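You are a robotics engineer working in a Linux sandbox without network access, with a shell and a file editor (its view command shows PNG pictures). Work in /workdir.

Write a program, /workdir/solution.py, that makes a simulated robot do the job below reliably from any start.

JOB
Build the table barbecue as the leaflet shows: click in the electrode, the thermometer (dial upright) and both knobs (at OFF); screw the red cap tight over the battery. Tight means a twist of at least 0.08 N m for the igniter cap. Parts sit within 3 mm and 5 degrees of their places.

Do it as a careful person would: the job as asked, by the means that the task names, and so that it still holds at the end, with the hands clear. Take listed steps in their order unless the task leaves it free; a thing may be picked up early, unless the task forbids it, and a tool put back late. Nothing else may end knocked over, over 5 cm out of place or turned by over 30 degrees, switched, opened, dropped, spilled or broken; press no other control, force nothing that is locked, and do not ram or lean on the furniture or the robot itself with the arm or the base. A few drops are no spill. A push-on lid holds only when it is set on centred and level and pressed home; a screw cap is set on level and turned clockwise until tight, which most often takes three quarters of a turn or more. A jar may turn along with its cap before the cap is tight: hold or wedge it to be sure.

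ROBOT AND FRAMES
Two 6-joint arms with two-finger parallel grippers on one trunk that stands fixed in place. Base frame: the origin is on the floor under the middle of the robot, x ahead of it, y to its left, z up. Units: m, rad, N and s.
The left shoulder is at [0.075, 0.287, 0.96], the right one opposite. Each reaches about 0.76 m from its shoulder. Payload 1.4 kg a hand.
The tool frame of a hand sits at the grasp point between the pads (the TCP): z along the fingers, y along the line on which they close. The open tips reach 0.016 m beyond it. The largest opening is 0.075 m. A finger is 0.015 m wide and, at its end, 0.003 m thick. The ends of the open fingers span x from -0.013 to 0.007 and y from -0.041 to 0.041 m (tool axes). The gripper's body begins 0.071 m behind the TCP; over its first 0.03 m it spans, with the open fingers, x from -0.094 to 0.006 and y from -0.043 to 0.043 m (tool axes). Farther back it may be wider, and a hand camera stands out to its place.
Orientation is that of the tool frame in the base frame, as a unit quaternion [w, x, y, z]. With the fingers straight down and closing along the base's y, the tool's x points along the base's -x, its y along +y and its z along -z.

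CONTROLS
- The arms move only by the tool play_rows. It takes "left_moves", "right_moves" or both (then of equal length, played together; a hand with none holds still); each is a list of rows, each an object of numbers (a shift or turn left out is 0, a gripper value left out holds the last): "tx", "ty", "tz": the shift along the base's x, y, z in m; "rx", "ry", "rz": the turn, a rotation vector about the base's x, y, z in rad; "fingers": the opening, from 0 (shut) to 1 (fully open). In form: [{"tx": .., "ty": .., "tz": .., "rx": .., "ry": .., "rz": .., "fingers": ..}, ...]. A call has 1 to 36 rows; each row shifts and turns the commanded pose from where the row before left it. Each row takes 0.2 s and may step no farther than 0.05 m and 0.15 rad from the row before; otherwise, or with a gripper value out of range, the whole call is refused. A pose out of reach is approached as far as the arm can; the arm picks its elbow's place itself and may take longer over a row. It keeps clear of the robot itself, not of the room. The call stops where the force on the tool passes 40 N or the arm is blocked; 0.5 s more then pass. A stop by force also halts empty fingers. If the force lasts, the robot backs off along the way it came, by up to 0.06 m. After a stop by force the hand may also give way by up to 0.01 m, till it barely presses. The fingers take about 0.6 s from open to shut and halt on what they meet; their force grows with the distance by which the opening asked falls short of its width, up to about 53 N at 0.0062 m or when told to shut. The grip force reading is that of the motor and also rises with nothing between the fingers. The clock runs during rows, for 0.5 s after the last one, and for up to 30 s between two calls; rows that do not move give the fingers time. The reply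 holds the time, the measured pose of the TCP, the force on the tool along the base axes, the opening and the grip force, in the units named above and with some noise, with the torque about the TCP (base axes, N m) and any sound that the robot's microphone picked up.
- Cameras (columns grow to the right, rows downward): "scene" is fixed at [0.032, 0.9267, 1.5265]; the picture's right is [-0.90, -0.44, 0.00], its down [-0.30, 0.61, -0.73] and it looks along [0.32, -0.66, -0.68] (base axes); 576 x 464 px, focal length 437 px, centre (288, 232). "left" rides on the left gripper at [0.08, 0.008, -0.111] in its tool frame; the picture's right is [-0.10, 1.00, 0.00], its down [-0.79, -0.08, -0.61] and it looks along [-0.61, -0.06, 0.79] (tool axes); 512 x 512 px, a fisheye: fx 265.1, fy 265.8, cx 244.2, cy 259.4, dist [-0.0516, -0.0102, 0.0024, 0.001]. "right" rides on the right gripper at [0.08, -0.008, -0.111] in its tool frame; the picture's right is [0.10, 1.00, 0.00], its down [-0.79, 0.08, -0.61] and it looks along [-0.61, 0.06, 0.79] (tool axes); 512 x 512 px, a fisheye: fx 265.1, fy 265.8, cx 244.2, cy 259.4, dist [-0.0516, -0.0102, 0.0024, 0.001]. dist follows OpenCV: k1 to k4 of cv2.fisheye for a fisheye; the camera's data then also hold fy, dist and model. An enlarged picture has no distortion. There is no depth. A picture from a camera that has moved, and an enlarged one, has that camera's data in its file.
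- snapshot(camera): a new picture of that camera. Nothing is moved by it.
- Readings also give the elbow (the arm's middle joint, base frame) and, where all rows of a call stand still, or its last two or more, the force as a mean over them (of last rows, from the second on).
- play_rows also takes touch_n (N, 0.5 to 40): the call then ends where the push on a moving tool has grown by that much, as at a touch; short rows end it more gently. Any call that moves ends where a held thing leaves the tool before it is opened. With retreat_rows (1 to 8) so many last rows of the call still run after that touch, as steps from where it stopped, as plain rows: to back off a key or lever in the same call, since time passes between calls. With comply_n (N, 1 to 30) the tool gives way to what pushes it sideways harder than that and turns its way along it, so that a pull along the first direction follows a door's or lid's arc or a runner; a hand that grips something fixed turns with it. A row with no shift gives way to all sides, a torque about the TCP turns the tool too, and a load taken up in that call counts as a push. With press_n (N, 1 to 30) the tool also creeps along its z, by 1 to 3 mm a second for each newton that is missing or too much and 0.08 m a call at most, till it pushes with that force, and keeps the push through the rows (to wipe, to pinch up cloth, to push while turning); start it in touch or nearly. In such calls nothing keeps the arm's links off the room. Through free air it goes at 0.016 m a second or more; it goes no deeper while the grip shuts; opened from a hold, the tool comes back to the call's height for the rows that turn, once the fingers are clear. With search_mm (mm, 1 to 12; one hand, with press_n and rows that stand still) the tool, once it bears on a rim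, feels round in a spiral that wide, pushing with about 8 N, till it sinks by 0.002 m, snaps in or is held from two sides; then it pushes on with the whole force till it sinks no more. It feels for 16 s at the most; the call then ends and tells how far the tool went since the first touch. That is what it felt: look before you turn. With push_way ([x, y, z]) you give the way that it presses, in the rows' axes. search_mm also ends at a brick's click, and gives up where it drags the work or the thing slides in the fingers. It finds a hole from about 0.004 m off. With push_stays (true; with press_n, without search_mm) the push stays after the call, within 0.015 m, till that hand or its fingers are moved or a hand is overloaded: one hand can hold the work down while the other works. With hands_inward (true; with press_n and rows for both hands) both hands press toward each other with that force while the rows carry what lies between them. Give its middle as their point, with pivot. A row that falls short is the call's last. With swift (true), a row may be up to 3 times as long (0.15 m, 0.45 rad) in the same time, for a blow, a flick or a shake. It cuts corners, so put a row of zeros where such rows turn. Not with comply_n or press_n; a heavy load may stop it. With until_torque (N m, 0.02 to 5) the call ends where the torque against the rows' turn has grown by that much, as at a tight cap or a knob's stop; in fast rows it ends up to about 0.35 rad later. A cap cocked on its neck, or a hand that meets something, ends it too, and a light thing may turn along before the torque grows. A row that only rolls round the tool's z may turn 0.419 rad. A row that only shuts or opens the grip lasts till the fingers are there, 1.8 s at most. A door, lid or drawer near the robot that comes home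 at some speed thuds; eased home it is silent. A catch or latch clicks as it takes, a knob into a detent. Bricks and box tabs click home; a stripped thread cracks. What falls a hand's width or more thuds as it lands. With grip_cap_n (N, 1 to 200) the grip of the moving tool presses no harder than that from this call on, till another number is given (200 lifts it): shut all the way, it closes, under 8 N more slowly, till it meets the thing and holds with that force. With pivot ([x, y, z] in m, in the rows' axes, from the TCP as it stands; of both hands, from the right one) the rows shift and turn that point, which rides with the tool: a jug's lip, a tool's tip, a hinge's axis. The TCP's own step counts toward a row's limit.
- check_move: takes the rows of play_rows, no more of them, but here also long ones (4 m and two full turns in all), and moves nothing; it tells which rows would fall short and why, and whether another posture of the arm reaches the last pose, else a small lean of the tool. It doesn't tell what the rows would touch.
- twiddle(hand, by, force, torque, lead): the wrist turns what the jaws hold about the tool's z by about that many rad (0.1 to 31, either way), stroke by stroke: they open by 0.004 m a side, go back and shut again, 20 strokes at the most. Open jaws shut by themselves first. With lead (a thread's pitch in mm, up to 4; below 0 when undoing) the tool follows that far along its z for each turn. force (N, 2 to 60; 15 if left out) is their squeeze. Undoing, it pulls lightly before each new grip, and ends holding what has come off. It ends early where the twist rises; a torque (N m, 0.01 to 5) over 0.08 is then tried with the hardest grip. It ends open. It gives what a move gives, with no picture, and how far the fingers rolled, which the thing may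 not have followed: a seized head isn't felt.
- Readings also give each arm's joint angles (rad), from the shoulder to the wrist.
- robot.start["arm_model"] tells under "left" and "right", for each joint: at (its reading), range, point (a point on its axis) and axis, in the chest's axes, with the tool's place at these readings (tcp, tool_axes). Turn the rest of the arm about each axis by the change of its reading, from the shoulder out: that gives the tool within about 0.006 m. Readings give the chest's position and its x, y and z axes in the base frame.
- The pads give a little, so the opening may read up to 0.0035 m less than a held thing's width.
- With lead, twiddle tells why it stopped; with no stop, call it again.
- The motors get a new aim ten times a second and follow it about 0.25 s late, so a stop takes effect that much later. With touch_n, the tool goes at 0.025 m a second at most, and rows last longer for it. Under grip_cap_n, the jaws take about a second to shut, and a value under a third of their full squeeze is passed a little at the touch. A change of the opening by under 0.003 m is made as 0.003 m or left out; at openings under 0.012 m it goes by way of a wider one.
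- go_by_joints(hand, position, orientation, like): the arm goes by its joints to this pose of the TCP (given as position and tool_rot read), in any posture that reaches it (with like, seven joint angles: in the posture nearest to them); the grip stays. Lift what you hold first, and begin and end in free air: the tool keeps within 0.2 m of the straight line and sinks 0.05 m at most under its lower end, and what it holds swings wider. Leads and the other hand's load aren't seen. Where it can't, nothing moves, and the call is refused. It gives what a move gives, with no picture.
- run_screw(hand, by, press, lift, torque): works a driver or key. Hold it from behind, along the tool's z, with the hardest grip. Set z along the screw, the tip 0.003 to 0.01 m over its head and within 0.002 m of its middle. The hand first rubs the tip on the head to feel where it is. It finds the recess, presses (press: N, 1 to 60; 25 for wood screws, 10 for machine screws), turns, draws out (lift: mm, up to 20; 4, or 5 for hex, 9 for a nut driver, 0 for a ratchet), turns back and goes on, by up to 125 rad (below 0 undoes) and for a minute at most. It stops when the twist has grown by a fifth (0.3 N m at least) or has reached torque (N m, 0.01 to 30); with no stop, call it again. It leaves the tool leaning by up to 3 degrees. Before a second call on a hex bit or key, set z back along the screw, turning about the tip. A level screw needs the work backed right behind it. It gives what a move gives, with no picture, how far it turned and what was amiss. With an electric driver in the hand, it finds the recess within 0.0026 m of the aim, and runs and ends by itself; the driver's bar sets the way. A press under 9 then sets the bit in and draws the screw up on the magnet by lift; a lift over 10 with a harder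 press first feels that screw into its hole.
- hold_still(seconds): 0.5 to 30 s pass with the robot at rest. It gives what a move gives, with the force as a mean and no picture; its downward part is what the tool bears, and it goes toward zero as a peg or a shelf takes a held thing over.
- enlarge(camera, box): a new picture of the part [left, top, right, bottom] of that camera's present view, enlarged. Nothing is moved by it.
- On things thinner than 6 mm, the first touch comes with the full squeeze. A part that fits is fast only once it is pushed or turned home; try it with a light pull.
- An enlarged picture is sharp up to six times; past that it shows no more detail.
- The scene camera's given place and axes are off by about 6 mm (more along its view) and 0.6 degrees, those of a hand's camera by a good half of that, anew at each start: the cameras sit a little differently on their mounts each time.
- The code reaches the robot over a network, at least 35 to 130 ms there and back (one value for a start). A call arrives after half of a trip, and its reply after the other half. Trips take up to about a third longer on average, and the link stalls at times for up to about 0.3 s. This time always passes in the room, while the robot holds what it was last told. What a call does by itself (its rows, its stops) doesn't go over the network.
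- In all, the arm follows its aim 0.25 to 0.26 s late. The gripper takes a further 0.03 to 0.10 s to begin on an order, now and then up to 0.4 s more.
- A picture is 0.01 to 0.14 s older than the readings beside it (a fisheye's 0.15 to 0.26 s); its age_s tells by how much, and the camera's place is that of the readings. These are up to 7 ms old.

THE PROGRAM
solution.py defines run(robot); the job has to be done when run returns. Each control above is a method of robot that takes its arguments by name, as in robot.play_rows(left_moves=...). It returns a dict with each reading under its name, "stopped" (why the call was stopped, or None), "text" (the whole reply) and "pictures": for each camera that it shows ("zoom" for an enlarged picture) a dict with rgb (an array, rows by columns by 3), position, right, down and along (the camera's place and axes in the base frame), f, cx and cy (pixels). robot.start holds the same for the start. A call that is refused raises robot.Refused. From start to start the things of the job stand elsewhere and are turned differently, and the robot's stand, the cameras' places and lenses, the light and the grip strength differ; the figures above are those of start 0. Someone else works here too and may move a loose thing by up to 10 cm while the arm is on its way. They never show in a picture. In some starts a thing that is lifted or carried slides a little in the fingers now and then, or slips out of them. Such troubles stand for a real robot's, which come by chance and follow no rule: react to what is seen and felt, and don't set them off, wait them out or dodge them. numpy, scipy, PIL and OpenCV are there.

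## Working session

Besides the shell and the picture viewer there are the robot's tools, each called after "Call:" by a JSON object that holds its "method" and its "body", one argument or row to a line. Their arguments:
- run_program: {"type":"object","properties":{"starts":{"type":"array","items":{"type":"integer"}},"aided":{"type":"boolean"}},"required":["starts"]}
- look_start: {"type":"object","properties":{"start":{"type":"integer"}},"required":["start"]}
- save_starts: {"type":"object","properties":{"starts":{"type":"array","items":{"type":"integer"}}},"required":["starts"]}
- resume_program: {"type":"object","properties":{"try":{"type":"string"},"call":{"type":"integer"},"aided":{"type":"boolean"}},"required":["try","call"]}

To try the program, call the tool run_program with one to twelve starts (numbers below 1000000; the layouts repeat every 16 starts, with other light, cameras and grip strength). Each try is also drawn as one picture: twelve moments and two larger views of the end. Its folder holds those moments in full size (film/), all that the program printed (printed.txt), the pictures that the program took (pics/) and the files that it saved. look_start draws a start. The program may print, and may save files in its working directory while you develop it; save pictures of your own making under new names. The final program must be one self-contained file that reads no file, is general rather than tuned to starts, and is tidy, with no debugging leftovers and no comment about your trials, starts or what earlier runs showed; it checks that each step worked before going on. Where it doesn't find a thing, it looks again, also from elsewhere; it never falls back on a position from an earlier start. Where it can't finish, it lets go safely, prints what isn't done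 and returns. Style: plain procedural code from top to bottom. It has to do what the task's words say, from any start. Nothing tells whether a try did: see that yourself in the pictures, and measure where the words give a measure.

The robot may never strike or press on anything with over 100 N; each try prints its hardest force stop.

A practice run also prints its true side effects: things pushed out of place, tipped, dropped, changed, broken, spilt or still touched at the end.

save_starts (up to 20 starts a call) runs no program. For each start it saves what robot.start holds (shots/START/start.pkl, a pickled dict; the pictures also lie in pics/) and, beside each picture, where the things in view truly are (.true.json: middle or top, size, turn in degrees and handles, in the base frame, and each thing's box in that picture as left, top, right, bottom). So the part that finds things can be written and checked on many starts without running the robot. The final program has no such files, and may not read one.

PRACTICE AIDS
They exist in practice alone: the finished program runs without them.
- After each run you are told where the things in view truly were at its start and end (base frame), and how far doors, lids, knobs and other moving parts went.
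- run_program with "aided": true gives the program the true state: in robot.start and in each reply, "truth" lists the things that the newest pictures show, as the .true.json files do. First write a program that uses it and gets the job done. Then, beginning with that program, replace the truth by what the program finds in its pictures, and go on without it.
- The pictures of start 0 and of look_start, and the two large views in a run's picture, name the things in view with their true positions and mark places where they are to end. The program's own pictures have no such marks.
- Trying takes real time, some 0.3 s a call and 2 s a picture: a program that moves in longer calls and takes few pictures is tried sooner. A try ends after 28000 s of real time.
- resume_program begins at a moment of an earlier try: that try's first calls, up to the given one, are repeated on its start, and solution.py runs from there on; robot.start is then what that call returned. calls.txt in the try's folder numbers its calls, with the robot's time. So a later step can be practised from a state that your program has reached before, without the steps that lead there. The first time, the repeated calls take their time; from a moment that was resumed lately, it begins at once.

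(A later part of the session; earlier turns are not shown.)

```bash
cd /workdir && cat src/a_base.py src/b_mesh.py
```

```text
"""Builds the table barbecue with two soft arms, guided by the hand cameras."""
import functools
import itertools

import cv2
import numpy as np
from scipy.spatial import ConvexHull
from scipy.spatial.transform import Rotation

cv2.setNumThreads(1)
MM = 0.001
DEG = np.pi / 180
UP = np.array([0.0, 0.0, 1.0])

# ---------------------------------------------------------------- poses


def rot_x(a):
    c, s = np.cos(a), np.sin(a)
    return np.array([[1, 0, 0], [0, c, -s], [0, s, c]])


def rot_y(a):
    c, s = np.cos(a), np.sin(a)
    return np.array([[c, 0, s], [0, 1, 0], [-s, 0, c]])


def rot_z(a):
    c, s = np.cos(a), np.sin(a)
    return np.array([[c, -s, 0], [s, c, 0], [0, 0, 1]])


def rot(vector):
    return cv2.Rodrigues(np.asarray(vector, float))[0]


def rotvec(R):
    return Rotation.from_matrix(R).as_rotvec()


def pose(R=np.eye(3), p=(0, 0, 0)):
    T = np.eye(4)
    T[:3, :3] = R
    T[:3, 3] = p
    return T


def shift(x, y, z):
    return pose(p=(x, y, z))


def spin(a):
    return pose(rot_z(a))


def raised(T, height):
    return shift(0, 0, height) @ T


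def inverse(T):
    return np.linalg.inv(T)


def carry(T, points):
    """Points moved by a pose, or by each of a stack of poses."""
    moved = np.atleast_2d(points) @ np.swapaxes(T[..., :3, :3], -1, -2) + T[..., None, :3, 3]
    return moved if np.ndim(points) > 1 else moved[..., 0, :]


def nudge(T, step):
    """T shifted by step[:3] and turned by step[3:] about its origin, both in the outer axes."""
    return pose(rot(step[3:]) @ T[:3, :3], T[:3, 3] + step[:3])


def step_to(A, B):
    """The step for which nudge(A, step) is B."""
    return np.r_[B[:3, 3] - A[:3, 3], rotvec(B[:3, :3] @ A[:3, :3].T)]


def skew(v):
    return np.array([[0, -v[2], v[1]], [v[2], 0, -v[0]], [-v[1], v[0], 0]])


def norm(v):
    return np.linalg.norm(v, axis=-1)


def unit(v):
    return v / (norm(v)[..., None] + 1e-12)


def wrap(a):
    return (a + np.pi) % (2 * np.pi) - np.pi


def yaw_of(T):
    return np.arctan2(T[1, 0] - T[0, 1], T[0, 0] + T[1, 1])


def tilt_of(T):
    return np.arccos(np.clip(T[..., 2, 2], -1, 1))


def pointing(yaw, pitch=0.0):
    """The tool's axes with the fingers down and the camera at the back of this heading, tipped ahead by pitch."""
    return rot_z(yaw) @ rot_y(-pitch) @ np.diag([-1.0, 1.0, -1.0])


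# ---------------------------------------------------------------- meshes (given in mm)

PAINTS = {"table": (140, 142, 140), "green": (62, 104, 76), "grey": (125, 130, 135), "steel": (135, 133, 128),
          "brass": (150, 115, 35), "black": (35, 36, 38), "iron": (50, 50, 52), "white": (215, 215, 205),
          "red": (165, 45, 42), "blue": (30, 60, 125), "brown": (95, 82, 64), "wood": (110, 78, 60),
          "beech": (185, 140, 85), "hand": (58, 60, 64), "lime": (70, 150, 80)}
PAINT_NUMBER = {name: i for i, name in enumerate(PAINTS)}


def tones(rgb):
    """Lightness and two tints on a log scale, so that steps do not depend on exposure or colour cast."""
    v = np.log(np.asarray(rgb, np.float32) + 14)
    r, g, b = v[..., 0], v[..., 1], v[..., 2]
    return np.stack([(r + g + b) / 3, 2 * (r - g), 2 * (b - (r + g) / 2)], -1)


PAINT_TONES = tones(list(PAINTS.values()))


def loft(rings, paint, closed=False):
    """Skin over anticlockwise outlines; paint names one colour, or one for each band."""
    rings = np.asarray(rings, float)
    count, k = rings.shape[:2]
    bands = count if closed else count - 1
    paints = [paint] * bands if isinstance(paint, str) else paint
    faces = [(i * k + j, i * k + (j + 1) % k, (i + 1) % count * k + (j + 1) % k, (i + 1) % count * k + j)
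             for i in range(bands) for j in range(k)]
    colours = [paints[i] for i in range(bands) for _ in range(k)]
    if not closed:
        for j in range((k - 1) // 2):
            quad = (j, j + 1, k - 2 - j, k - 1 - j)
            faces += [quad[::-1], tuple((count - 1) * k + q for q in quad)]
            colours += [paints[0], paints[-1]]
    return rings.reshape(-1, 3), np.array(faces), [PAINT_NUMBER[c] for c in colours]


def lathe(profile, paint, x=0, y=0, closed=False, sides=24):
    a = np.arange(sides) * 2 * np.pi / sides
    return loft([np.c_[x + r * np.cos(a), y + r * np.sin(a), np.full(sides, z)] for r, z in profile], paint, closed)


def outline(hx, hy, z, radius=0, x=0, y=0):
    """A rectangle with these half sizes, with round corners if it has a radius."""
    turns = np.linspace(0, np.pi / 2, 5) if radius else [0]
    return [(x + sx * (hx - radius) + radius * np.cos(a + k * np.pi / 2),
             y + sy * (hy - radius) + radius * np.sin(a + k * np.pi / 2), z)
            for k, (sx, sy) in enumerate([(1, 1), (-1, 1), (-1, -1), (1, -1)]) for a in turns]


def block(x, y, hx, hy, z0, z1, paint):
    return loft([outline(hx, hy, z0, 0, x, y), outline(hx, hy, z1, 0, x, y)], paint)


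def prism(section, y0, y1, paint):
    """An anticlockwise (x, z) section drawn out along y."""
    return loft([[(x, y, z) for x, z in section] for y in (y1, y0)], paint)


def turned(piece, R, offset=(0, 0, 0)):
    return piece[0] @ R.T + offset, piece[1], piece[2]


def solid(pieces):
    """One mesh in metres, with its edges; an edge is marked where the surface folds or changes colour."""
    starts = np.cumsum([0] + [len(p[0]) for p in pieces])
    points = np.vstack([p[0] for p in pieces]) * MM
    faces = np.vstack([p[1] + s for p, s in zip(pieces, starts)])
    paint = np.concatenate([p[2] for p in pieces])
    corners = points[faces]
    normals = unit(np.cross(corners[:, 2] - corners[:, 0], corners[:, 3] - corners[:, 1]))
    sides = {}
    for f, quad in enumerate(faces.tolist()):
        for a, b in zip(quad, quad[1:] + quad[:1]):
            if a != b:
                sides.setdefault((min(a, b), max(a, b)), []).append(f)
    edges = np.array([(a, b, f[0], f[-1]) for (a, b), f in sides.items()])
    f, g = edges[:, 2], edges[:, 3]
    marked = ((normals[f] * normals[g]).sum(1) < 0.85) | (paint[f] != paint[g])
    return dict(points=points, faces=faces, paint=paint, normals=normals, edges=edges, marked=marked)


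def shell(pieces, spacing=8):
    """Convex pieces for keeping clear: the planes of each, and dots along their edges."""
    planes = [np.unique(ConvexHull(points * MM).equations.round(5), axis=0) for points, _, _ in pieces]
    dots = [np.linspace(points[a], points[b], 2 + int(norm(points[a] - points[b]) / spacing))
            for points, faces, _ in pieces for quad in faces for a, b in zip(quad, np.roll(quad, 1)) if a < b]
    dots = np.vstack(dots) * MM
    kept = np.unique(np.rint(dots / (0.3 * spacing * MM)), axis=0, return_index=True)[1]
    return dict(planes=np.vstack(planes).astype(np.float32), starts=np.cumsum([0] + [len(p) for p in planes[:-1]]),
                dots=dots[kept], low=dots.min(0), high=dots.max(0))


def clearance(points, bodies, enough=0.03):
    """The least distance, up to enough, of each set of points (..., n, 3) from bodies given as (shell, pose)."""
    flat = points.reshape(-1, 3).astype(np.float32)
    least = np.full(len(flat), enough, np.float32)
    for body, T in bodies:
        corners = carry(T, np.stack(np.meshgrid(*zip(body["low"], body["high"])), -1).reshape(-1, 3))
        near, back = np.arange(len(flat)), inverse(T).astype(np.float32)
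        for k in (2, 1, 0):
            column = flat[near, k]
            near = near[(column < corners[:, k].max() + enough) & (column > corners[:, k].min() - enough)]
        for first in range(0, len(near), 4000):
            some = near[first:first + 4000]
            heights = body["planes"][:, :3] @ carry(back, flat[some]).T + body["planes"][:, 3:]
            least[some] = np.minimum(least[some], np.maximum.reduceat(heights, body["starts"]).min(0))
    return least.reshape(points.shape[:-1]).min(-1)
```

```bash
cd /workdir && cat src/c_models.py
```

```text
# ---------------------------------------------------------------- the hand's shape, in the tool's axes

# z, then the edges in x, then the inner and the outer face beyond half the opening
FINGER = [(-65, -89.3, 6, 4.1, 23.4), (-55, -81.2, 6.1, 3.5, 24.9), (-40, -54.2, 6.2, 2.6, 18.9),
          (-25, -39.1, 6.3, 1.6, 12.5), (-12, -28.1, 6.4, 0.8, 7.3), (0, -17.4, 6.5, 0.5, 5.25), (14, -4, 6.5, 0.1, 3),
          (16, -3, 4.5, 0, 2.2)]
WIDEST = 0.075
WRIST_PIECES = [block(-44, 0, 50, 43, -101, -66, "hand"), lathe([(31, -215), (31, -101)], "hand", -44, sides=8),
                block(35, 0, 50, 8, -138, -124, "hand"), block(90, 0, 16, 22, -142, -106, "hand")]


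def finger_pieces(gap, first=0, last=len(FINGER)):
    rings = np.array([[(b, o, z), (a, o, z), (a, i, z), (b, i, z)] for z, a, b, i, o in FINGER[first:last]], float)
    rings[..., 1] += gap / MM / 2
    return [loft(rings, "hand"), loft(rings[:, ::-1] * (1, -1, 1), "hand")]


@functools.cache
def hand_shape(gap):
    fingers = finger_pieces(gap, 0, 3) + finger_pieces(gap, 2, 5) + finger_pieces(gap, 4)
    body = shell(fingers + WRIST_PIECES, 18)
    body["dots"] = np.vstack([body["dots"][body["dots"][:, 2] < -0.03], shell(fingers[2:], 7)["dots"]])
    return dict(mesh=solid(finger_pieces(gap) + WRIST_PIECES[:2]), shell=body,
                hull=body["dots"][ConvexHull(body["dots"]).vertices])


def hand_at(gap):
    return hand_shape(round(float(min(gap, WIDEST)) * 2, 3) / 2)


# ---------------------------------------------------------------- the things, each upright on z = 0


def tube(profile, paint, height, sides=16):
    return turned(lathe(profile, paint, sides=sides), rot_x(-np.pi / 2), (0, 0, height))


def firebox_pieces():
    """The panel is at -y; the origin lies under the middle of the box."""
    body = loft([outline(125.5, 81.4, 27, 10.4), outline(130.5, 86, 104, 12.4), outline(136, 91, 104, 16.4),
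                 outline(136, 91, 108, 16.4), outline(130, 85, 108, 10.4), outline(130, 85, 115, 10.4),
                 outline(126, 81.1, 118, 6.4), outline(126, 81.1, 97.5, 6.4), outline(120, 75, 97.5, 1),
                 outline(120, 75, 29.5, 1)], ["green"] * 6 + ["grey"] * 3)
    walls = [block(0, 0, 126, 82, 0, 29.5, "green")]
    fittings = [block(0, -121.8, 125, 30.2, 46, 95, "green"),
                lathe([(10.7, 95), (10.7, 99.8), (7.3, 99.8), (7.3, 95)], "black", 0, -122, sides=16),
                lathe([(5.9, 29.5), (5.9, 39.3)], "steel", -52, 0, sides=16),
                lathe([(2, 39.3), (2, 47), (1, 49)], "brass", -52, 0, sides=10)]
    for s in (-1, 1):
        walls += [loft([outline(3, 82, 29.5, 0, s * 123), outline(5.2, 86, 97.5, 0, s * 125.2)], "green"),
                  block(0, s * 80.5, 126, 5.5, 29.5, 97.5, "green"),
                  block(s * 128, 0, 2, 85, 97.5, 118, "green"), block(0, s * 83, 130, 2, 97.5, 118, "green"),
                  block(s * 131, 0, 5, 91, 103, 108, "green"), block(0, s * 86, 136, 5, 103, 108, "green")]
        fittings += [lathe([(2.6, 95), (2.6, 106.7), (1.4, 109.2)], "brass", s * 80, -122, sides=12),
                     lathe([(3.3, 41), (3.3, 48.6), (2.1, 51.6)], "brass", s * 80, -57, sides=12),
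                     lathe([(2.25, 41), (2.25, 49.2), (1.1, 51.7)], "steel", s * 80, 57, sides=8),
                     block(0, s * 72.4, 120, 3.3, 68.6, 68.7, "steel")]
        for e in (-1, 1):
            fittings += [block(s * 80, e * 57.1, 10.8, 8.9, 29.5, 41, "grey"),
                         block(s * 25.9, 1.1 + e * 53.9, 6.4, 1.25, 29.5, 37.6, "steel"),
                         block(s * 31.1, 1.1 + e * 48.7, 1.25, 6.4, 29.5, 37.6, "steel")]
            fittings += [prism([(e * x, 81.4), (e * x - 3, 77.4), (e * x - 3, 68.7), (e * x + 3, 68.7), (e * x + 3, 77.4)],
                               s * 72.4 - 3.3, s * 72.4 + 3.3, "steel") for x in (29.1, 50.9, 109.1)]
    return [body] + fittings, walls + fittings


def stand_pieces():
    foot = block(0, 0, 57, 204, 0, 95, "beech")
    leaflet = turned(block(0, 0, 1.5, 204, 0, 290, "white"), rot_y(0.32), (-60, 0, 95))
    behind = prism([(-65, 0), (60, 0), (60, 375), (25, 375), (-65, 95)], -210, 210, "beech")
    return [foot, leaflet], [behind]


def rack_pieces():
    wood = block(0, 0, 25, 55, 0, 24, "beech")
    return [wood] + [lathe([(r, 24), (r, 24.1)], "black", 0, y, sides=12) for r, y in ((2.5, -29), (7, 31))], [wood]


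def electrode_pieces():
    return ([lathe([(5.7, 0), (6.2, 0.6), (6.2, 20.8), (3, 23.9)], "white", sides=20),
             lathe([(1, 23.9), (1, 28.9)], "grey", sides=6)],
            [lathe([(6.4, 0), (6.4, 21), (1, 29)], "white", sides=12)])


def cup_pieces():
    return ([loft([outline(26.4, 48.6, 0, 7), outline(28, 49.5, 22, 7), outline(27, 48.5, 22, 6),
                   outline(25.5, 47.7, 3, 6)], "steel")], [block(0, 0, 28, 49.5, 0, 22, "steel")])


def burner_pieces():
    """The brass end is at -y."""
    rings = [lathe([(outer, 0), (outer, 2.5), (inner, 2.5), (inner, 0)], "steel", 0, y, True, 16)
             for outer, inner, y in ((9.6, 4.8, -57), (9.3, 3.3, 57))]
    body = tube([(5.5, -46), (7.5, -44.1), (8.7, -44), (8.7, -27.2), (7.5, -27.1), (7.5, 46.6), (5.5, 48.6)],
                ["brown", "brass", "brass", "brass", "brown", "brown"], 14.2)
    return (rings + [block(0, 0, 9.9, 48.5, 0, 6.6, "brown"), body],
            [block(0, 0, 10, 48.5, 0, 23, "brown"), block(0, 0, 9.6, 66.5, 0, 3, "steel")])


def tent_pieces():
    roof = [(0, 22), (-25, 9.6), (-25, 0), (-22.5, 0), (-22.5, 7), (0, 18.5), (22.5, 7), (22.5, 0), (25, 0), (25, 9.6)]
    points, faces, paint = prism(roof, -74, 74, "brown")
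    ends = np.array([(0, 1, 4, 5), (1, 2, 3, 4), (5, 6, 9, 0), (6, 7, 8, 9)])
    faces = np.vstack([faces[:10], ends[:, ::-1], ends + 10])
    return [(points, faces, paint[:1] * len(faces))], [prism(roof[:3] + roof[-2:], -74, 74, "brown")]


def grate_pieces():
    ends = [block(0, s * 76.3, 62, 3.2, 0, 13, "iron") for s in (-1, 1)]
    bars = [block(x, 0, 2.4, 73.1, 0.8, 12.8, "iron") for x in (-59.7, -48.4, -37, -11.4, 0, 11.4, 37, 48.4, 59.7)]
    return ends + bars, ends + [block(x, 0, 13.8, 73.1, 0, 13, "iron") for x in (-48.4, 0, 48.4)]


def knob_pieces():
    """The white mark points along +y."""
    return ([lathe([(18, 0), (18, 4.5), (14.6, 5.5), (15, 21.9)], "black", sides=32),
             block(0, 7, 1.8, 6.1, 23.6, 23.7, "white")], [lathe([(18, 0), (18, 24)], "black", sides=12)])


def battery_pieces():
    return ([lathe([(7.1, 0), (7.1, 33.6), (7.1, 48.5)], ["blue", "steel"]),
             lathe([(2.75, 48.5), (2.75, 50.2)], "steel", sides=12)], [lathe([(7.3, 0), (7.3, 50)], "blue", sides=12)])


def cap_pieces():
    return [lathe([(14.9, 4.3), (14.9, 24)], "red")], [lathe([(15.3, 0), (15.3, 24)], "red", sides=12)]


def hood_pieces():
    """The thermometer's hole is at -y."""
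    bends = np.radians([0, 15, 30, 45, 60, 72, 82, 89.9])
    dome = loft([outline(100.4 + 34.1 * np.cos(t) ** 0.8, 54.4 + 34.8 * np.cos(t) ** 0.8, 63.4 * np.sin(t) ** 0.9, 9 + 12 * t)
                 for t in bends], "green")
    grommet = lathe([(12.2, 63.4), (12.2, 67.7), (11.4, 68.8), (5, 68.8), (2.8, 66.5), (2.79, 66.5)],
                    ["green", "steel", "steel", "steel", "black"], 0, -38)
    handle = turned(prism([p[:2] for p in outline(9.8, 7.6, 0, 2, 12.4, 97.8)], -60.3, 60.3, "wood"), rot_z(np.pi / 2))
    posts = [lathe([(5, 63.4), (5, 90.2)], "steel", s * 48, 12.4, sides=12) for s in (-1, 1)]
    rough = loft([outline(135, 89.5, 0), outline(133, 88, 25), outline(122, 76, 54), outline(108, 62, 64)], "green")
    return [dome, grommet, handle] + posts, [rough, block(0, -38, 12, 12, 63, 69, "steel"), block(0, 12.4, 60.5, 10, 90, 106, "wood")] + posts


def thermometer_pieces():
    """The top of the dial is at +y."""
    arc = [(r * np.cos(a), r * np.sin(a)) for r, way in ((16.15, 1), (13.85, -1)) for a in np.linspace(0.79, 1.49, 4)[::way]]
    return ([lathe([(0.5, -0.8), (2.55, 3.2), (2.55, 24.25)], "steel", sides=12),
             lathe([(20, 24.25), (20, 34.25), (18.6, 36), (16.9, 36), (16.89, 36)], ["steel"] * 3 + ["black"], sides=32),
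             turned(block(7.6, 0, 6.1, 0.6, 36, 36.1, "red"), rot_z(-2.4)),
             lathe([(1.5, 36), (1.5, 36.15)], "white", sides=8),
             loft([[(x, y, z) for x, y in arc] for z in (36, 36.05)], "lime")],
            [lathe([(2.5, 0), (2.5, 24)], "steel", sides=6), lathe([(20.3, 24), (20.3, 36)], "steel", sides=16)])


def pad_middle(pitch, overlap):
    """The point of the pad that lies this far over the lowest point of a finger that is tipped by pitch."""
    x, z = np.meshgrid(np.arange(-14, 7, 0.2), np.arange(-10, 16.1, 0.2))
    levels, back, front = np.array(FINGER)[:, :3].T
    pad = np.stack([x, 0 * x, z], -1)[(x >= np.interp(z, levels, back)) & (x <= np.interp(z, levels, front))]
    heights = pad @ pointing(0, pitch)[2]
    return pad[abs(heights - heights.min() - overlap) < 0.2].mean(0) * MM


def grips(points, yaws, pitches, overlap, width, tilt=0, roll=0, price=0):
    """Ways to hold a thing by these points as it lies tilted by tilt; the fingertips pass the point by overlap."""
    ways = []
    for pitch in pitches:
        pad = pad_middle(pitch * DEG, overlap)
        for (point, extra), yaw in itertools.product(points, yaws):
            R = rot_y(-tilt * DEG) @ rot_x(roll * DEG) @ pointing(yaw * DEG, pitch * DEG)
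            point = np.array(point) * MM
            ways.append((pose(R, point - R @ pad), point, width * MM, price + extra + (pitch / 50) ** 2))
    return ways


def kind(pieces, turns=1, rests=(np.eye(4),)):
    """turns is the order of its symmetry about z; rests are the poses in which it can lie on the table."""
    return dict(mesh=solid(pieces[0]), shell=shell(pieces[1]), turns=turns, rests=rests)


def part(pieces, turns, ways, slack, squeeze, rests=(np.eye(4),)):
    """A thing to be handled: the ways to hold it, how much wider the fingers open, and their force."""
    facts = kind(pieces, turns, rests)
    tools, points, widths, costs = map(np.array, zip(*ways))
    return dict(facts, tools=tools, points=points, widths=widths, costs=costs, slack=slack * MM, squeeze=squeeze)


def lying(tilt, height, middle=0):
    return raised(pose(rot_y(tilt * DEG)), height * MM) @ shift(0, 0, -middle * MM)


def along(reach, height, price):
    return [((0, y, height), price * (y / reach) ** 2) for y in np.linspace(-reach, reach, 5)]


ROUND = 24
LEANS, AROUND, ALONG, ACROSS = range(-40, 51, 5), range(0, 360, 15), (0, 180), (90, 270)
KINDS = {}


def describe_kinds():
    upright = np.eye(4)
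    dial = [((0, 0, 30), 0)]
    handle = [((x, 12.4, 98), (x / 15) ** 2) for x in (-10, 0, 10)]
    KINDS.update(
        firebox=kind(firebox_pieces()), stand=kind(stand_pieces()), rack=kind(rack_pieces()),
        electrode=part(electrode_pieces(), ROUND, grips([((0, 0, 14), 0)], [0], LEANS, 7, 12)
                       + grips([((0, 0, 12), 0)], ALONG, LEANS, 4.6, 12, 90), 12, 30, (upright, lying(90, 6, 12))),
        cup=part(cup_pieces(), 2, grips(along(24, 16, 0.5), ACROSS, LEANS, 8, 55)
                 + grips([((0, 48.5, 16), 0)], ALONG, LEANS, 6, 1, price=2), 14, 6),
        burner=part(burner_pieces(), 1, grips(along(22, 4.8, 0.6), ACROSS, LEANS, 3.6, 19.8), 14, 30),
        tent=part(tent_pieces(), 2, grips(along(30, 6, 0.8), ACROSS, LEANS, 4.8, 50), 14, 25),
        grate=part(grate_pieces(), 2, grips(along(10, 8, 1), ACROSS, LEANS, 6.5, 27.6), 15, 50),
        knob=part(knob_pieces(), 1, grips([((0, 0, 15), 0)], AROUND, range(-40, 41, 10), 8, 34), 14, 50),
        battery=part(battery_pieces(), ROUND, grips([((0, 0, 44), 0)], [0], LEANS, 5.5, 14)
                     + grips([((0, 0, 30), 0)], ALONG, LEANS, 5.5, 14, 90), 16, 25, (upright, lying(90, 7, 25))),
        cap=part(cap_pieces(), ROUND, grips([((0, 0, 16), 0)], [0], LEANS, 8, 30), 14, 20),
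        hood=part(hood_pieces(), 1, grips(handle, ALONG, range(-60, 61, 5), 12, 19.6)
                  + grips(handle, ALONG, LEANS, 12, 24, roll=40, price=1), 20, 50),
        thermometer=part(thermometer_pieces(), ROUND, grips(dial, [0], range(-60, 76, 5), 6, 40)
                         + grips(dial, ALONG, range(-25, 16, 5), 7, 40, 90, price=1)
                         + grips(dial, [0], LEANS, 4.8, 40, 180), 14, 30,
                         (lying(52, 0.9), lying(90, 20, 30), lying(180, 36))))
```

```bash
cd /workdir && cat src/d_fit.py src/e_arm.py
```

```text
# ---------------------------------------------------------------- fitting meshes to pictures


def project(lens, X):
    """Pixels of points that are given in the camera's axes."""
    if "dist" not in lens:
        return X[..., :2] / np.maximum(X[..., 2:], 1e-4) * lens["f"] + (lens["cx"], lens["cy"])
    r = np.hypot(X[..., 0], X[..., 1]) + 1e-12
    t = np.arctan2(r, X[..., 2])
    bent = t * np.polyval(list(lens["dist"])[::-1] + [1], t * t)
    return X[..., :2] * (bent / r)[..., None] * (lens["f"], lens["fy"]) + (lens["cx"], lens["cy"])


def rays(lens, pixels):
    """Unit directions, in the camera's axes, of these pixels."""
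    v = (np.asarray(pixels, float) - (lens["cx"], lens["cy"])) / (lens["f"], lens.get("fy", lens["f"]))
    if "dist" not in lens:
        return unit(np.concatenate([v, np.ones_like(v[..., :1])], -1))
    bent = norm(v) + 1e-12
    t = bent
    for _ in range(8):
        t = bent / np.polyval(list(lens["dist"])[::-1] + [1], np.minimum(t * t, 2))
    return np.concatenate([v * (np.sin(t) / bent)[..., None], np.cos(t)[..., None]], -1)


def in_picture(lens, pixels, border=4):
    height, width = lens["rgb"].shape[:2]
    inside = ((pixels > border) & (pixels < (width - border, height - border))).all(-1)
    if "dist" in lens:
        inside &= norm(pixels - (lens["cx"], lens["cy"])) < 1.0 * lens["f"] - border
    return inside


def sample(image, pixels):
    at = (pixels - 0.5).astype(np.float32)
    return cv2.remap(image, at[..., 0], at[..., 1], cv2.INTER_LINEAR, borderMode=cv2.BORDER_REPLICATE)


def first_hits(directions, bodies):
    """Distance, paint, normal and body number of what each ray meets first; bodies are (mesh, pose in the camera)."""
    count = len(directions)
    depth, paint, normal, body = np.full(count, 9.0), np.zeros(count, int), np.zeros((count, 3)), np.full(count, -1)
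    d = directions.astype(np.float32)
    for number, (mesh, T) in enumerate(bodies):
        points = carry(T, mesh["points"])
        middle = (points.max(0) + points.min(0)) / 2
        ratio = norm(points - middle).max() / norm(middle)
        near = np.flatnonzero(d @ unit(middle) > (np.sqrt(1 - ratio ** 2) if ratio < 1 else -1))
        if not len(near):
            continue
        normals = mesh["normals"] @ T[:3, :3].T
        corners = points[mesh["faces"]]
        offset = (normals * corners[:, 0]).sum(1)
        front = np.flatnonzero(offset < 0)
        corners = unit(corners[front])
        centre = unit(corners.sum(1))
        spread = (corners * centre[:, None]).sum(2).min(1)
        ray, face = np.nonzero(d[near] @ centre.T.astype(np.float32) > (spread - 1e-6).astype(np.float32))
        ray = near[ray]
        walls = np.cross(corners, np.roll(corners, -1, 1))
        inside = (np.einsum("ij,ikj->ik", directions[ray], walls[face]) <= 1e-12).all(1)
        ray, face = ray[inside], front[face[inside]]
        far = offset[face] / np.minimum((directions[ray] * normals[face]).sum(1), -1e-9)
        order = np.argsort(-far)
        order = order[far[order] < depth[ray[order]]]
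        ray, face = ray[order], face[order]
        depth[ray], paint[ray], normal[ray], body[ray] = far[order], mesh["paint"][face], normals[face], number
    return depth, paint, normal, body


def edge_points(lens, mesh, T, others, spacing):
    """Points on the visible edges of a mesh at pose T in the camera, with the step in tone expected across them."""
    X = carry(T, mesh["points"])
    facing = ((mesh["normals"] @ T[:3, :3].T) * X[mesh["faces"][:, 0]]).sum(1) < 0
    a, b, f, g = mesh["edges"].T
    edge = np.flatnonzero((facing[f] != facing[g]) | (mesh["marked"] & facing[f]))
    A, B = X[a[edge]], X[b[edge]]
    length = np.r_[0, np.cumsum(norm(unit(A) - unit(B)) * lens["f"])]
    at = np.arange(spacing / 2, length[-1], spacing)
    k = np.searchsorted(length, at) - 1
    share = (at - length[k]) / (length[k + 1] - length[k])
    P = A[k] + share[:, None] * (B[k] - A[k])
    pixel = project(lens, P)
    keep = in_picture(lens, pixel) & (P[:, 2] > 0.01)
    k, share, P, pixel = k[keep], share[keep], P[keep], pixel[keep]
    along = unit(project(lens, P + 1e-4 * unit(B[k] - A[k])) - pixel)
    across = along[:, ::-1] * (-1, 1)
    directions = np.vstack([unit(P), rays(lens, pixel - 1.2 * across), rays(lens, pixel + 1.2 * across)])
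    depth, paint, normal, body = (np.split(v, 3) for v in first_hits(directions, [(mesh, T)] + others))
    far = norm(P)
    seen = depth[0] > far - 0.6 * MM
    for side in (1, 2):
        seen &= (body[side] <= 0) | (depth[side] > far - 3 * MM)
    seen &= (paint[1] != paint[2]) | ((normal[1] * normal[2]).sum(1) < 0.9) | (abs(depth[1] - depth[2]) > 3 * MM)
    step = PAINT_TONES[paint[2]] - PAINT_TONES[paint[1]]
    step[:, 0] = np.sign(step[:, 0]) * np.maximum(abs(step[:, 0]) - 0.45, 0)
    return dict(P=P[seen], pixel=pixel[seen], across=across[seen], step=step[seen], edge=edge[k][seen],
                share=share[seen])


def picture_tones(lens):
    if "tones" not in lens:
        lens["tones"] = tones(cv2.GaussianBlur(lens["rgb"].astype(np.float32), (0, 0), 0.7))
    return lens["tones"]


def nearby_edges(lens, points, reach, most=5):
    """Offsets (px) and strengths (0 to 1) of the picture's best edges across each point."""
    offsets = np.arange(-reach - 1.5, reach + 2)
    across = points["across"][:, None]
    line = points["pixel"][:, None] + offsets[None, :, None] * across
    profile = sum(sample(picture_tones(lens), line + k * across[..., ::-1] * (1, -1)) for k in (-2, 0, 2)) / 3
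    slope = np.diff(profile, axis=1)
    size = norm(points["step"])
    signed = np.maximum((slope * unit(points["step"])[:, None]).sum(2), 0)
    answer = np.where(size[:, None] > 0.3, signed, norm(slope))
    left, mid, right = answer[:, :-2], answer[:, 1:-1], answer[:, 2:]
    peak = (mid > left) & (mid >= right) & in_picture(lens, line[:, 1:-2], 2)
    place = np.arange(-reach, reach + 1) + 0.5 * (right - left) / np.maximum(2 * mid - left - right, 1e-6)
    faint = (0.016 + 0.045 * np.minimum(size, 1))[:, None]
    strength = peak * mid ** 2 / (mid ** 2 + faint ** 2) * (0.6 + 0.4 * mid / (mid.max(1, keepdims=True) + 1e-9))
    best = np.argsort(-strength, 1)[:, :most]
    return np.take_along_axis(place, best, 1), np.take_along_axis(strength, best, 1)


def pixel_motion(lens, points, C, origin):
    """How each point moves across its edge (px) for a step of the body about origin; C is the camera's pose."""
    P = points["P"]
    pull = np.stack([((project(lens, P + 1e-5 * e) - points["pixel"]) * points["across"]).sum(1)
                     for e in np.eye(3)], 1) / 1e-5 @ C[:3, :3].T
    return np.hstack([pull, np.cross(carry(C, P) - origin, pull)])


def coarse_search(J, place, strength, blur):
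    """The shift, in units of the prior, at which most points meet an edge: a narrowing random search."""
    pick = np.random.default_rng(0)
    if len(J) > 260:
        some = pick.choice(len(J), 260, replace=False)
        J, place, strength = J[some], place[some], strength[some]
    span = int(abs(place[strength > 0]).max(initial=1)) + 4
    grid = np.arange(-span, span + 0.5, 0.5)
    mean, root, best = np.zeros(J.shape[1]), np.eye(J.shape[1]), np.zeros(J.shape[1])
    for _ in range(7):
        width = max(blur, 0.2 * np.median(norm(J @ root)))
        table = (strength[..., None] * np.exp(-0.5 * ((grid - place[..., None]) / width) ** 2)).max(1)
        tries = np.vstack([best, mean + pick.standard_normal((500, len(mean))) @ root.T])
        cell = np.clip(np.rint((tries @ J.T + span) * 2), 0, len(grid) - 1).astype(int)
        score = table[np.arange(len(J)), cell].mean(1) - 0.004 * (tries ** 2).sum(1)
        elite = tries[np.argsort(-score)[:30]]
        best, mean = elite[0], elite.mean(0)
        root = np.linalg.cholesky(1.3 * np.cov(elite.T).reshape(len(mean), -1) + 0.08 * root @ root.T)
    return best


def fit(views, mesh, T, spread, others=(), rounds=3, search=True):
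    """Fits a mesh to pictures. views are (lens, camera pose), others (mesh, pose), all in one frame.

    The columns of spread are the steps of T that are as likely as one standard deviation. The result holds the pose,
    the information that the pictures gave about it, the share of edge points that found an edge and their number."""
    start, z = T, np.zeros(spread.shape[1])
    result = dict(T=T, info=np.zeros((6, 6)), pull=np.zeros(6), score=0.0, count=0, z=z)
    for turn in range(rounds):
        wide = search and turn < max(1, rounds - 2)
        J, place, strength = [], [], []
        for lens, C in views:
            back = inverse(C)
            scale = lens["f"] / norm((back @ T)[:3, 3])
            size = norm(np.ptp(mesh["points"], axis=0)) * scale
            grain = max(1, 0.12 * MM * scale + 0.0005 * size)
            points = edge_points(lens, mesh, back @ T, [(m, back @ S) for m, S in others],
                                 np.clip(size / (25 if wide else 50), 2, 9))
            if len(points["P"]) < 6:
                continue
            J.append(pixel_motion(lens, points, C, T[:3, 3]) / grain)
            reach = np.percentile(norm(J[-1] @ spread), 80) * (2.6 if turn == 0 else 1)
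            found = nearby_edges(lens, points, int(np.clip(reach * wide, 5, 50) * grain))
            place.append(found[0] / grain)
            strength.append(found[1])
        if not J:
            return dict(result, score=0.0, count=0)
        J, place, strength = np.vstack(J), np.vstack(place), np.vstack(strength)
        A = J @ spread
        weight = min(1.0, 120 / len(J)) / 0.7 ** 2
        if wide:
            shrink = 0.4 ** turn
            dz = coarse_search(A * shrink, place, strength, 1.2) * shrink
        else:
            dz = np.zeros_like(z)
        for width in (2.0, 1.5, 1.2, 1.0, 1.0, 1.0):
            miss = place - (A @ dz)[:, None]
            match = strength * np.exp(-0.5 * (miss / width) ** 2)
            best = match.argmax(1)[:, None]
            w, aim = np.take_along_axis(match, best, 1)[:, 0], np.take_along_axis(place, best, 1)[:, 0]
            dz = np.linalg.solve(A.T * w @ A * weight + np.eye(len(z)), A.T @ (w * aim) * weight - z)
        z = z + dz
        T = nudge(start, spread @ z)
        result = dict(T=T, info=J.T * w @ J * weight, pull=J.T @ (w * (aim - A @ dz)) * weight,
                      score=w.mean(), count=len(w), z=z)
    return result


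# ---------------------------------------------------------------- the arms

HANDS = ("left", "right")
FRICTION = np.array([0.025, 0.2, 0.06, 0.5, 0.42, 0.45]) * DEG
ARMS = {hand: dict(errors=np.zeros(18), heading=np.zeros(6), friction=FRICTION) for hand in HANDS}
ZEROS, SAG, SLOP, FOOT = slice(0, 6), slice(6, 9), slice(9, 15), slice(15, 18)
SIDE = {"left": -1.0, "right": 1.0}
JOINT_LOW = np.array([-2.583, -1.536, 0.035, -1.536, 0.035, -2.059])
JOINT_HIGH = np.array([3.019, 2.059, 3.054, 1.536, 3.107, 2.059])
SHOULDER, UPPER_ARM, FOREARM, WRIST = 0.02, 0.264, np.array([-0.06, 0, 0.245]), 0.074
WRIST_TO_TCP = np.array([0.044, 0, 0.1663])
FOREARM_OUTLINE = [(-112, 35), (-112, 18), (-75, -8), (-40, -35), (0, -40), (-25, 90), (-30, 180), (-22, 245), (-60, 282),
                   (-102, 262), (-104, 215), (-92, 175), (-92, 110), (-100, 60), (-112, 35)]
FOREARM_DOTS = MM * np.array([(x, y, z) for a, b in itertools.pairwise(np.array(FOREARM_OUTLINE))
                              for x, z in np.linspace(a, b, 1 + int(norm(a - b) / 22), False) for y in (-35, 0, 35)])


def other(hand):
    return HANDS[hand == "left"]


def arm_base(hand):
    return np.array([0.06, -0.3 * SIDE[hand], 0.96]) + ARMS[hand]["errors"][FOOT]


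def arm_chain(hand, q):
    """A point on each joint's axis, the axes and the tool's pose."""
    s = SIDE[hand]
    R1 = rot_z(s * q[0])
    R4 = R1 @ rot_y(q[1] + q[2] + q[3])
    R5 = R4 @ rot_x(s * q[4])
    R = R5 @ rot_y(q[5]) @ [[1, 0, 0], [0, 0, s], [0, -s, 0]]
    points = np.cumsum([arm_base(hand), R1[:, 0] * SHOULDER, (R1 @ rot_y(q[1]))[:, 2] * UPPER_ARM,
                        R1 @ rot_y(q[1] + q[2]) @ FOREARM, R4[:, 2] * WRIST, np.zeros(3)], 0)
    axes = np.array([s * UP, R1[:, 1], R1[:, 1], R1[:, 1], s * R4[:, 0], R5[:, 1]])
    return points, axes, pose(R, points[5] + R @ WRIST_TO_TCP)


def forward(hand, q):
    return arm_chain(hand, q)[2]


def joint_motion(hand, q, point):
    """The step of a point of the tool (in the base frame) for a turn of each joint."""
    points, axes, _ = arm_chain(hand, q)
    return np.vstack([np.cross(axes, point - points).T, axes.T])


def joints_for(hand, T):
    """Joint angles (elbow up) for one tool pose or a stack of them; NaN where the arm is too short."""
    s = SIDE[hand]
    R = T[..., :3, :3]
    w = T[..., :3, 3] - R @ WRIST_TO_TCP - arm_base(hand)
    swing = np.arctan2(w[..., 1], w[..., 0])
    c, n = np.cos(swing)[..., None], np.sin(swing)[..., None]
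    outward, sideways = c * R[..., 0, :] + n * R[..., 1, :], c * R[..., 1, :] - n * R[..., 0, :]
    q5 = np.arccos(np.clip(s * sideways[..., 2], -1, 1))
    q6 = np.arctan2(s * sideways[..., 0], sideways[..., 1])
    pitch = np.arctan2(outward[..., 2], R[..., 2, 2]) % (2 * np.pi)
    r = np.hypot(w[..., 0], w[..., 1]) - SHOULDER - WRIST * np.sin(pitch)
    u = w[..., 2] - WRIST * np.cos(pitch)
    fore = norm(FOREARM)
    cosine = (r * r + u * u - UPPER_ARM ** 2 - fore ** 2) / (2 * UPPER_ARM * fore)
    bend = np.arccos(np.where(abs(cosine) < 1, cosine, np.nan))
    q2 = np.arctan2(r, u) - np.arctan2(fore * np.sin(bend), UPPER_ARM + fore * np.cos(bend))
    q3 = bend + np.arctan2(-FOREARM[0], FOREARM[2])
    return np.stack([s * swing, q2, q3, pitch - q2 - q3, q5, q6], -1)


def forearm_points(hand, q):
    """Dots on the forearm and on the beak of its elbow, for one posture or a stack of them."""
    x, y, z = FOREARM_DOTS.T
    upper, fore, swing = q[..., 1:2], q[..., 1:2] + q[..., 2:3], SIDE[hand] * q[..., :1]
    out = SHOULDER + UPPER_ARM * np.sin(upper) + x * np.cos(fore) + z * np.sin(fore)
    up = UPPER_ARM * np.cos(upper) + z * np.cos(fore) - x * np.sin(fore)
    return arm_base(hand) + np.stack([out * np.cos(swing) - y * np.sin(swing), out * np.sin(swing) + y * np.cos(swing), up], -1)


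def joint_room(q):
    """How far (rad) a posture is from the nearest joint stop and from a straight elbow."""
    room = np.minimum(np.minimum(q - JOINT_LOW, JOINT_HIGH - q).min(-1), (q[..., 2] - 0.5) / 2)
    return np.where(np.isnan(room), -1, room)
```

```bash
cd /workdir && cat src/f_world.py src/h_sight.py
```

```text
# ---------------------------------------------------------------- what is believed: one Kalman filter over all frames
#
# Every node has a parent, a pose T in it and six places in the filter. An arm has eighteen: the zero error of each
# joint, the sag of three of them under the arm's weight, the present play in each, and the shift of its foot.

NODES = {}
BELIEF = {"cov": np.zeros((0, 0))}
ZERO_ERROR = np.array([0.5, 0.45, 0.6, 3.3, 1.7, 3.6]) * DEG
PLAY = np.array([0.07, 0.1, 0.12, 0.15, 0.15, 0.2]) * DEG


def new_places(sigmas):
    old = len(BELIEF["cov"])
    BELIEF["cov"] = np.pad(BELIEF["cov"], (0, len(sigmas)))
    BELIEF["cov"][old:, old:] = np.diag(np.square(sigmas))
    return np.arange(old, old + len(sigmas))


def doubt(across, height, tilt, turn):
    """The spread of a pose, from mm and degrees."""
    return np.diag([across * MM, across * MM, height * MM, tilt * DEG, tilt * DEG, turn * DEG])


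def set_node(name, parent, T, spread, **facts):
    """Enters a node, or gives it a new pose that owes nothing to its past."""
    node = NODES.setdefault(name, {})
    if "places" not in node:
        node["places"] = new_places(np.zeros(6))
    node.update(parent=parent, T=T, **facts)
    places = node["places"]
    BELIEF["cov"][places] = 0
    BELIEF["cov"][:, places] = 0
    loosen(name, spread)


def loosen(name, spread):
    places = NODES[name]["places"]
    BELIEF["cov"][np.ix_(places, places)] += spread @ spread.T


def note_pose(hand, read):
    """Enters the tool's pose as the motors tell it; the play in the joints is forgotten as they move."""
    arm = ARMS[hand]
    q = joints_for(hand, shift(*arm["errors"][FOOT]) @ read)
    if np.isnan(q).any():
        q = arm["encoders"]
    moved = abs(q - arm.get("q", q))
    kept = np.exp(-moved.max() / 0.25 - moved / 0.08)
    play = arm["places"][SLOP]
    arm["errors"][SLOP] *= kept
    BELIEF["cov"][play] *= kept[:, None]
    BELIEF["cov"][:, play] *= kept
    BELIEF["cov"][play, play] += PLAY ** 2 * (1 - kept ** 2)
    arm["q"] = q


def note_readings(reply):
    for hand in HANDS:
        w, x, y, z = reply[hand + "_tool_rot"]
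        ARMS[hand].update(read=pose(Rotation.from_quat([x, y, z, w]).as_matrix(), reply[hand + "_position"]),
                          encoders=np.delete(reply[hand + "_joint angles"], 2), gap=reply[hand + "_finger_gap"],
                          force=np.array(reply.get(hand + "_mean force", reply[hand + "_force"])),
                          torque=np.array(reply[hand + "_wrist_torque"]), squeeze=reply[hand + "_gripper_force"])
        note_pose(hand, ARMS[hand]["read"])


def joint_errors(hand, q):
    """True less read joint angles at this posture, and their dependence on the arm's places in the filter."""
    points, axes, T = arm_chain(hand, q)
    weights = np.array([points[2], points[3], carry(T, [-0.04, 0, -0.13])])
    levers = np.cross(weights[None] - points[1:4, None], -UP) @ axes[1]
    sag = (levers * np.triu(np.ones((3, 3)))) @ [12, 10, 10] - [5, 4, 0]
    share = np.hstack([np.eye(6), np.eye(6)[:, 1:4] * sag, np.eye(6), np.zeros((6, 3))])
    return share @ ARMS[hand]["errors"], share


def true_joints(hand):
    return ARMS[hand]["q"] + joint_errors(hand, ARMS[hand]["q"])[0]


def lever(offset):
    """Carries a step over to a point that lies this far off."""
    L = np.eye(6)
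    L[:3, 3:] = -skew(offset)
    return L


def both(R):
    return np.kron(np.eye(2), R)


def trace(name):
    """A node's pose in the base frame, and how it steps with each place of the filter."""
    J = np.zeros((6, len(BELIEF["cov"])))
    if name is None:
        return np.eye(4), J
    if name in ARMS:
        arm = ARMS[name]
        error, share = joint_errors(name, arm["q"])
        T = forward(name, arm["q"] + error)
        J[:, arm["places"]] = joint_motion(name, arm["q"] + error, T[:3, 3]) @ share
        J[:3, arm["places"][FOOT]] = np.eye(3)
        return T, J
    node = NODES[name]
    P, J = trace(node["parent"])
    T = P @ node["T"]
    J = lever(T[:3, 3] - P[:3, 3]) @ J
    J[:, node["places"]] += both(P[:3, :3])
    return T, J


def where(name):
    if name in NODES:
        return where(NODES[name]["parent"]) @ NODES[name]["T"]
    return np.eye(4) if name is None else forward(name, true_joints(name))


def relative(name, base):
    """The pose of a node in the base frame, and how it steps against another node."""
    (T, J), (B, K) = trace(name), trace(base)
    return T, J - lever(T[:3, 3] - B[:3, 3]) @ K


def reparent(name, parent):
    node = NODES[name]
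    T, H = relative(name, parent)
    back = inverse(where(parent))
    A = np.eye(len(BELIEF["cov"]))
    A[node["places"]] = both(back[:3, :3]) @ H
    BELIEF["cov"] = A @ BELIEF["cov"] @ A.T
    node.update(parent=parent, T=back @ T)


def root_of(cov):
    values, vectors = np.linalg.eigh(cov + np.eye(6) * 1e-12)
    return vectors * np.sqrt(np.maximum(values, 1e-12))


def apply_change(change):
    for node in NODES.values():
        node["T"] = nudge(node["T"], change[node["places"]])
    for arm in ARMS.values():
        arm["errors"] += change[arm["places"]]


def absorb(name, base, found, info, pull=np.zeros(6)):
    """Takes in that a node stands at the pose found, if base stands where it is believed to, with this information."""
    P, before = BELIEF["cov"], where(base)
    total = np.zeros(len(P))
    for _ in range(3):
        T, H = relative(name, base)
        moved = where(base) @ inverse(before)
        turn = both(moved[:3, :3])
        now = turn @ info @ turn.T
        gain = P @ H.T @ np.linalg.inv(np.eye(6) + now @ H @ P @ H.T)
        change = gain @ (turn @ pull + now @ (step_to(T, moved @ found) + H @ total)) - total
        apply_change(change)
        total += change
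    P = P - gain @ now @ H @ P
    BELIEF["cov"] = (P + P.T) / 2


def spread_against(name, base):
    H = relative(name, base)[1]
    return root_of(H @ BELIEF["cov"] @ H.T)


def take_fit(name, base, result, floor=doubt(0.2, 0.2, 0.15, 0.15)):
    """Absorbs a fit, but trusts it no further than the mesh is true."""
    damp = np.linalg.inv(np.eye(6) + result["info"] @ floor @ floor.T)
    absorb(name, base, result["T"], damp @ result["info"], damp @ result["pull"])


def camera_pose(lens):
    axes = np.array([lens["right"], lens["down"], lens["along"]]).T
    return pose(Rotation.from_matrix(axes).as_matrix(), lens["position"])


def begin_belief(start):
    """Straight ahead of its shoulder a tool stands about where it is read, however far the joints are off."""
    for arm in ARMS.values():
        arm["places"] = new_places(np.r_[ZERO_ERROR, [0.1 * DEG] * 3, PLAY, [2.5 * MM] * 3])
    note_readings(start)
    for hand, arm in ARMS.items():
        ahead = arm_base(hand) + (0.32, 0, -0.06)
        motion = joint_motion(hand, joints_for(hand, pose(pointing(0), ahead)), ahead)
        A = np.eye(len(BELIEF["cov"]))
        A[np.ix_(arm["places"][FOOT], arm["places"][ZEROS])] = -motion[:3]
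        BELIEF["cov"] = A @ BELIEF["cov"] @ A.T
        lens = start["pictures"][hand]
        arm.update(mount=inverse(arm["read"]) @ camera_pose(lens), lens=lens)
        set_node(hand + " camera", hand, arm["mount"], doubt(3.5, 3.5, 0.35, 0.35))
    set_node("table", None, shift(0, 0, 0.74), doubt(0, 3, 0, 0))


def things(*kinds):
    return [name for name, node in NODES.items() if "kind" in node and (not kinds or node["kind"] in kinds)]


def kind_of(name):
    return KINDS[NODES[name]["kind"]]


def holder_of(name):
    return NODES[name]["parent"] if NODES[name]["parent"] in HANDS else None


def load_of(hand):
    return next((name for name in things() if holder_of(name) == hand), None)


def middle_of(name):
    return carry(where(name), (kind_of(name)["shell"]["low"] + kind_of(name)["shell"]["high"]) / 2)


def table_height():
    return NODES["table"]["T"][2, 3]


# ---------------------------------------------------------------- looking at things that are known


def picture(hand, around=None):
    """A new picture of a hand's camera, enlarged about these points if any are given."""
    camera = hand + " camera"
    pixels = project(ARMS[hand]["lens"], carry(inverse(where(camera)), around if around is not None else np.zeros((1, 3))))
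    middle, half = (pixels.max(0) + pixels.min(0)) / 2, max(np.ptp(pixels, axis=0).max() / 2 + 10, 45)
    if around is None or half > 150:
        lens = RIG["robot"].snapshot(camera=hand)["pictures"][hand]
    else:
        box = np.r_[np.clip(middle - half, 0, 472), np.clip(middle + half, 40, 512)]
        lens = RIG["robot"].enlarge(camera=hand, box=[int(v) for v in box])["pictures"]["zoom"]
    note_pose(hand, camera_pose(lens) @ inverse(ARMS[hand]["mount"]))
    return dict(lens, hand=hand, q=ARMS[hand]["q"], gap=ARMS[hand]["gap"])


def in_the_way(*apart):
    """The meshes that may hide something."""
    return ([(kind_of(name)["mesh"], where(name)) for name in things() if name not in apart]
            + [(hand_at(ARMS[hand]["gap"])["mesh"], where(hand)) for hand in HANDS])


def mesh_error(name, camera):
    """A mesh that is a little too large or too small is seen at a wrong distance."""
    return np.c_[doubt(0.15, 0.15, 0.15, 0.15), np.r_[0.012 * (middle_of(name) - where(camera)[:3, 3]), 0, 0, 0]]


def sight(name, lens, spread, tries, enough=0.58):
    """Fits a thing to a picture, from the believed pose and then from others about it, without changing the belief."""
    views, T, others = [(lens, where(lens["hand"] + " camera"))], where(name), in_the_way(name)
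    best = first = fit(views, kind_of(name)["mesh"], T, spread, others, 4)
    for step in np.random.default_rng(0).standard_normal((tries - 1, 6)) @ spread.T:
        if best["score"] > enough or first["count"] < 40:
            break
        result = fit(views, kind_of(name)["mesh"], nudge(T, step), spread * 0.7, others, 4)
        if result["score"] > best["score"] + 0.01 and result["count"] > 0.6 * first["count"]:
            best = result
    return best


def observe(name, lens, boldness=1.0, tries=5):
    """Corrects the belief by a thing in a picture; None if too little of it is in view, else whether it was there.

    The search allows for the thing having wandered, and if it has, what was known of its pose is given up."""
    camera, node = lens["hand"] + " camera", NODES[name]
    known = spread_against(name, camera)
    wander = both(where(node["parent"])[:3, :3]) @ node["wander"] * boldness
    result = sight(name, lens, root_of(known @ known.T + wander @ wander.T), tries, 0.58 if tries < 10 else 1)
    if result["count"] < 40:
        return None
    if result["score"] < 0.45:
        return False
    error = mesh_error(name, camera)
    step = step_to(where(name), result["T"])
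    cov = known @ known.T + error @ error.T
    if step @ result["info"] @ np.linalg.solve(np.eye(6) + cov @ result["info"], step) > 25:
        loosen(name, node["wander"] * boldness)
    take_fit(name, camera, result, error)
    return True


def corners_of(name):
    body = kind_of(name)["shell"]
    return carry(where(name), np.stack(np.meshgrid(*zip(body["low"], body["high"])), -1).reshape(-1, 3))


def find_own_fingers(hand, lens):
    camera = hand + " camera"
    result = fit([(lens, where(camera))], solid(finger_pieces(ARMS[hand]["gap"])), where(hand),
                 spread_against(hand, camera), [(solid(WRIST_PIECES[:2]), where(hand))], rounds=5)
    if result["score"] > 0.45:
        take_fit(hand, camera, result, doubt(0.3, 0.3, 0.3, 0.3))
    return result["score"]


def view_of(hand, point, turn=0.0, distances=(0.3, 0.26, 0.22, 0.34)):
    """A free pose of the tool from which its camera sees this point, as nearly from above as may be."""
    bodies = obstacles() + [(SLAB, raised(where("table"), 0.11))]
    heading = np.arctan2(*(point - arm_base(hand))[1::-1]) + turn
    for pitch, distance in itertools.product(np.arange(0, 1, 0.1), distances):
        R = pointing(heading, pitch)
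        T = pose(R, point - R @ (ARMS[hand]["mount"][:3, 3] + distance * np.array([-0.17, 0, 0.985])))
        q = joints_for(hand, T)
        if arm_room(hand, q) > 0.12 and clearance(arm_dots(hand, [q]), bodies, 0.04)[0] > 0.03:
            return T
    raise Trouble("no view of it")
```

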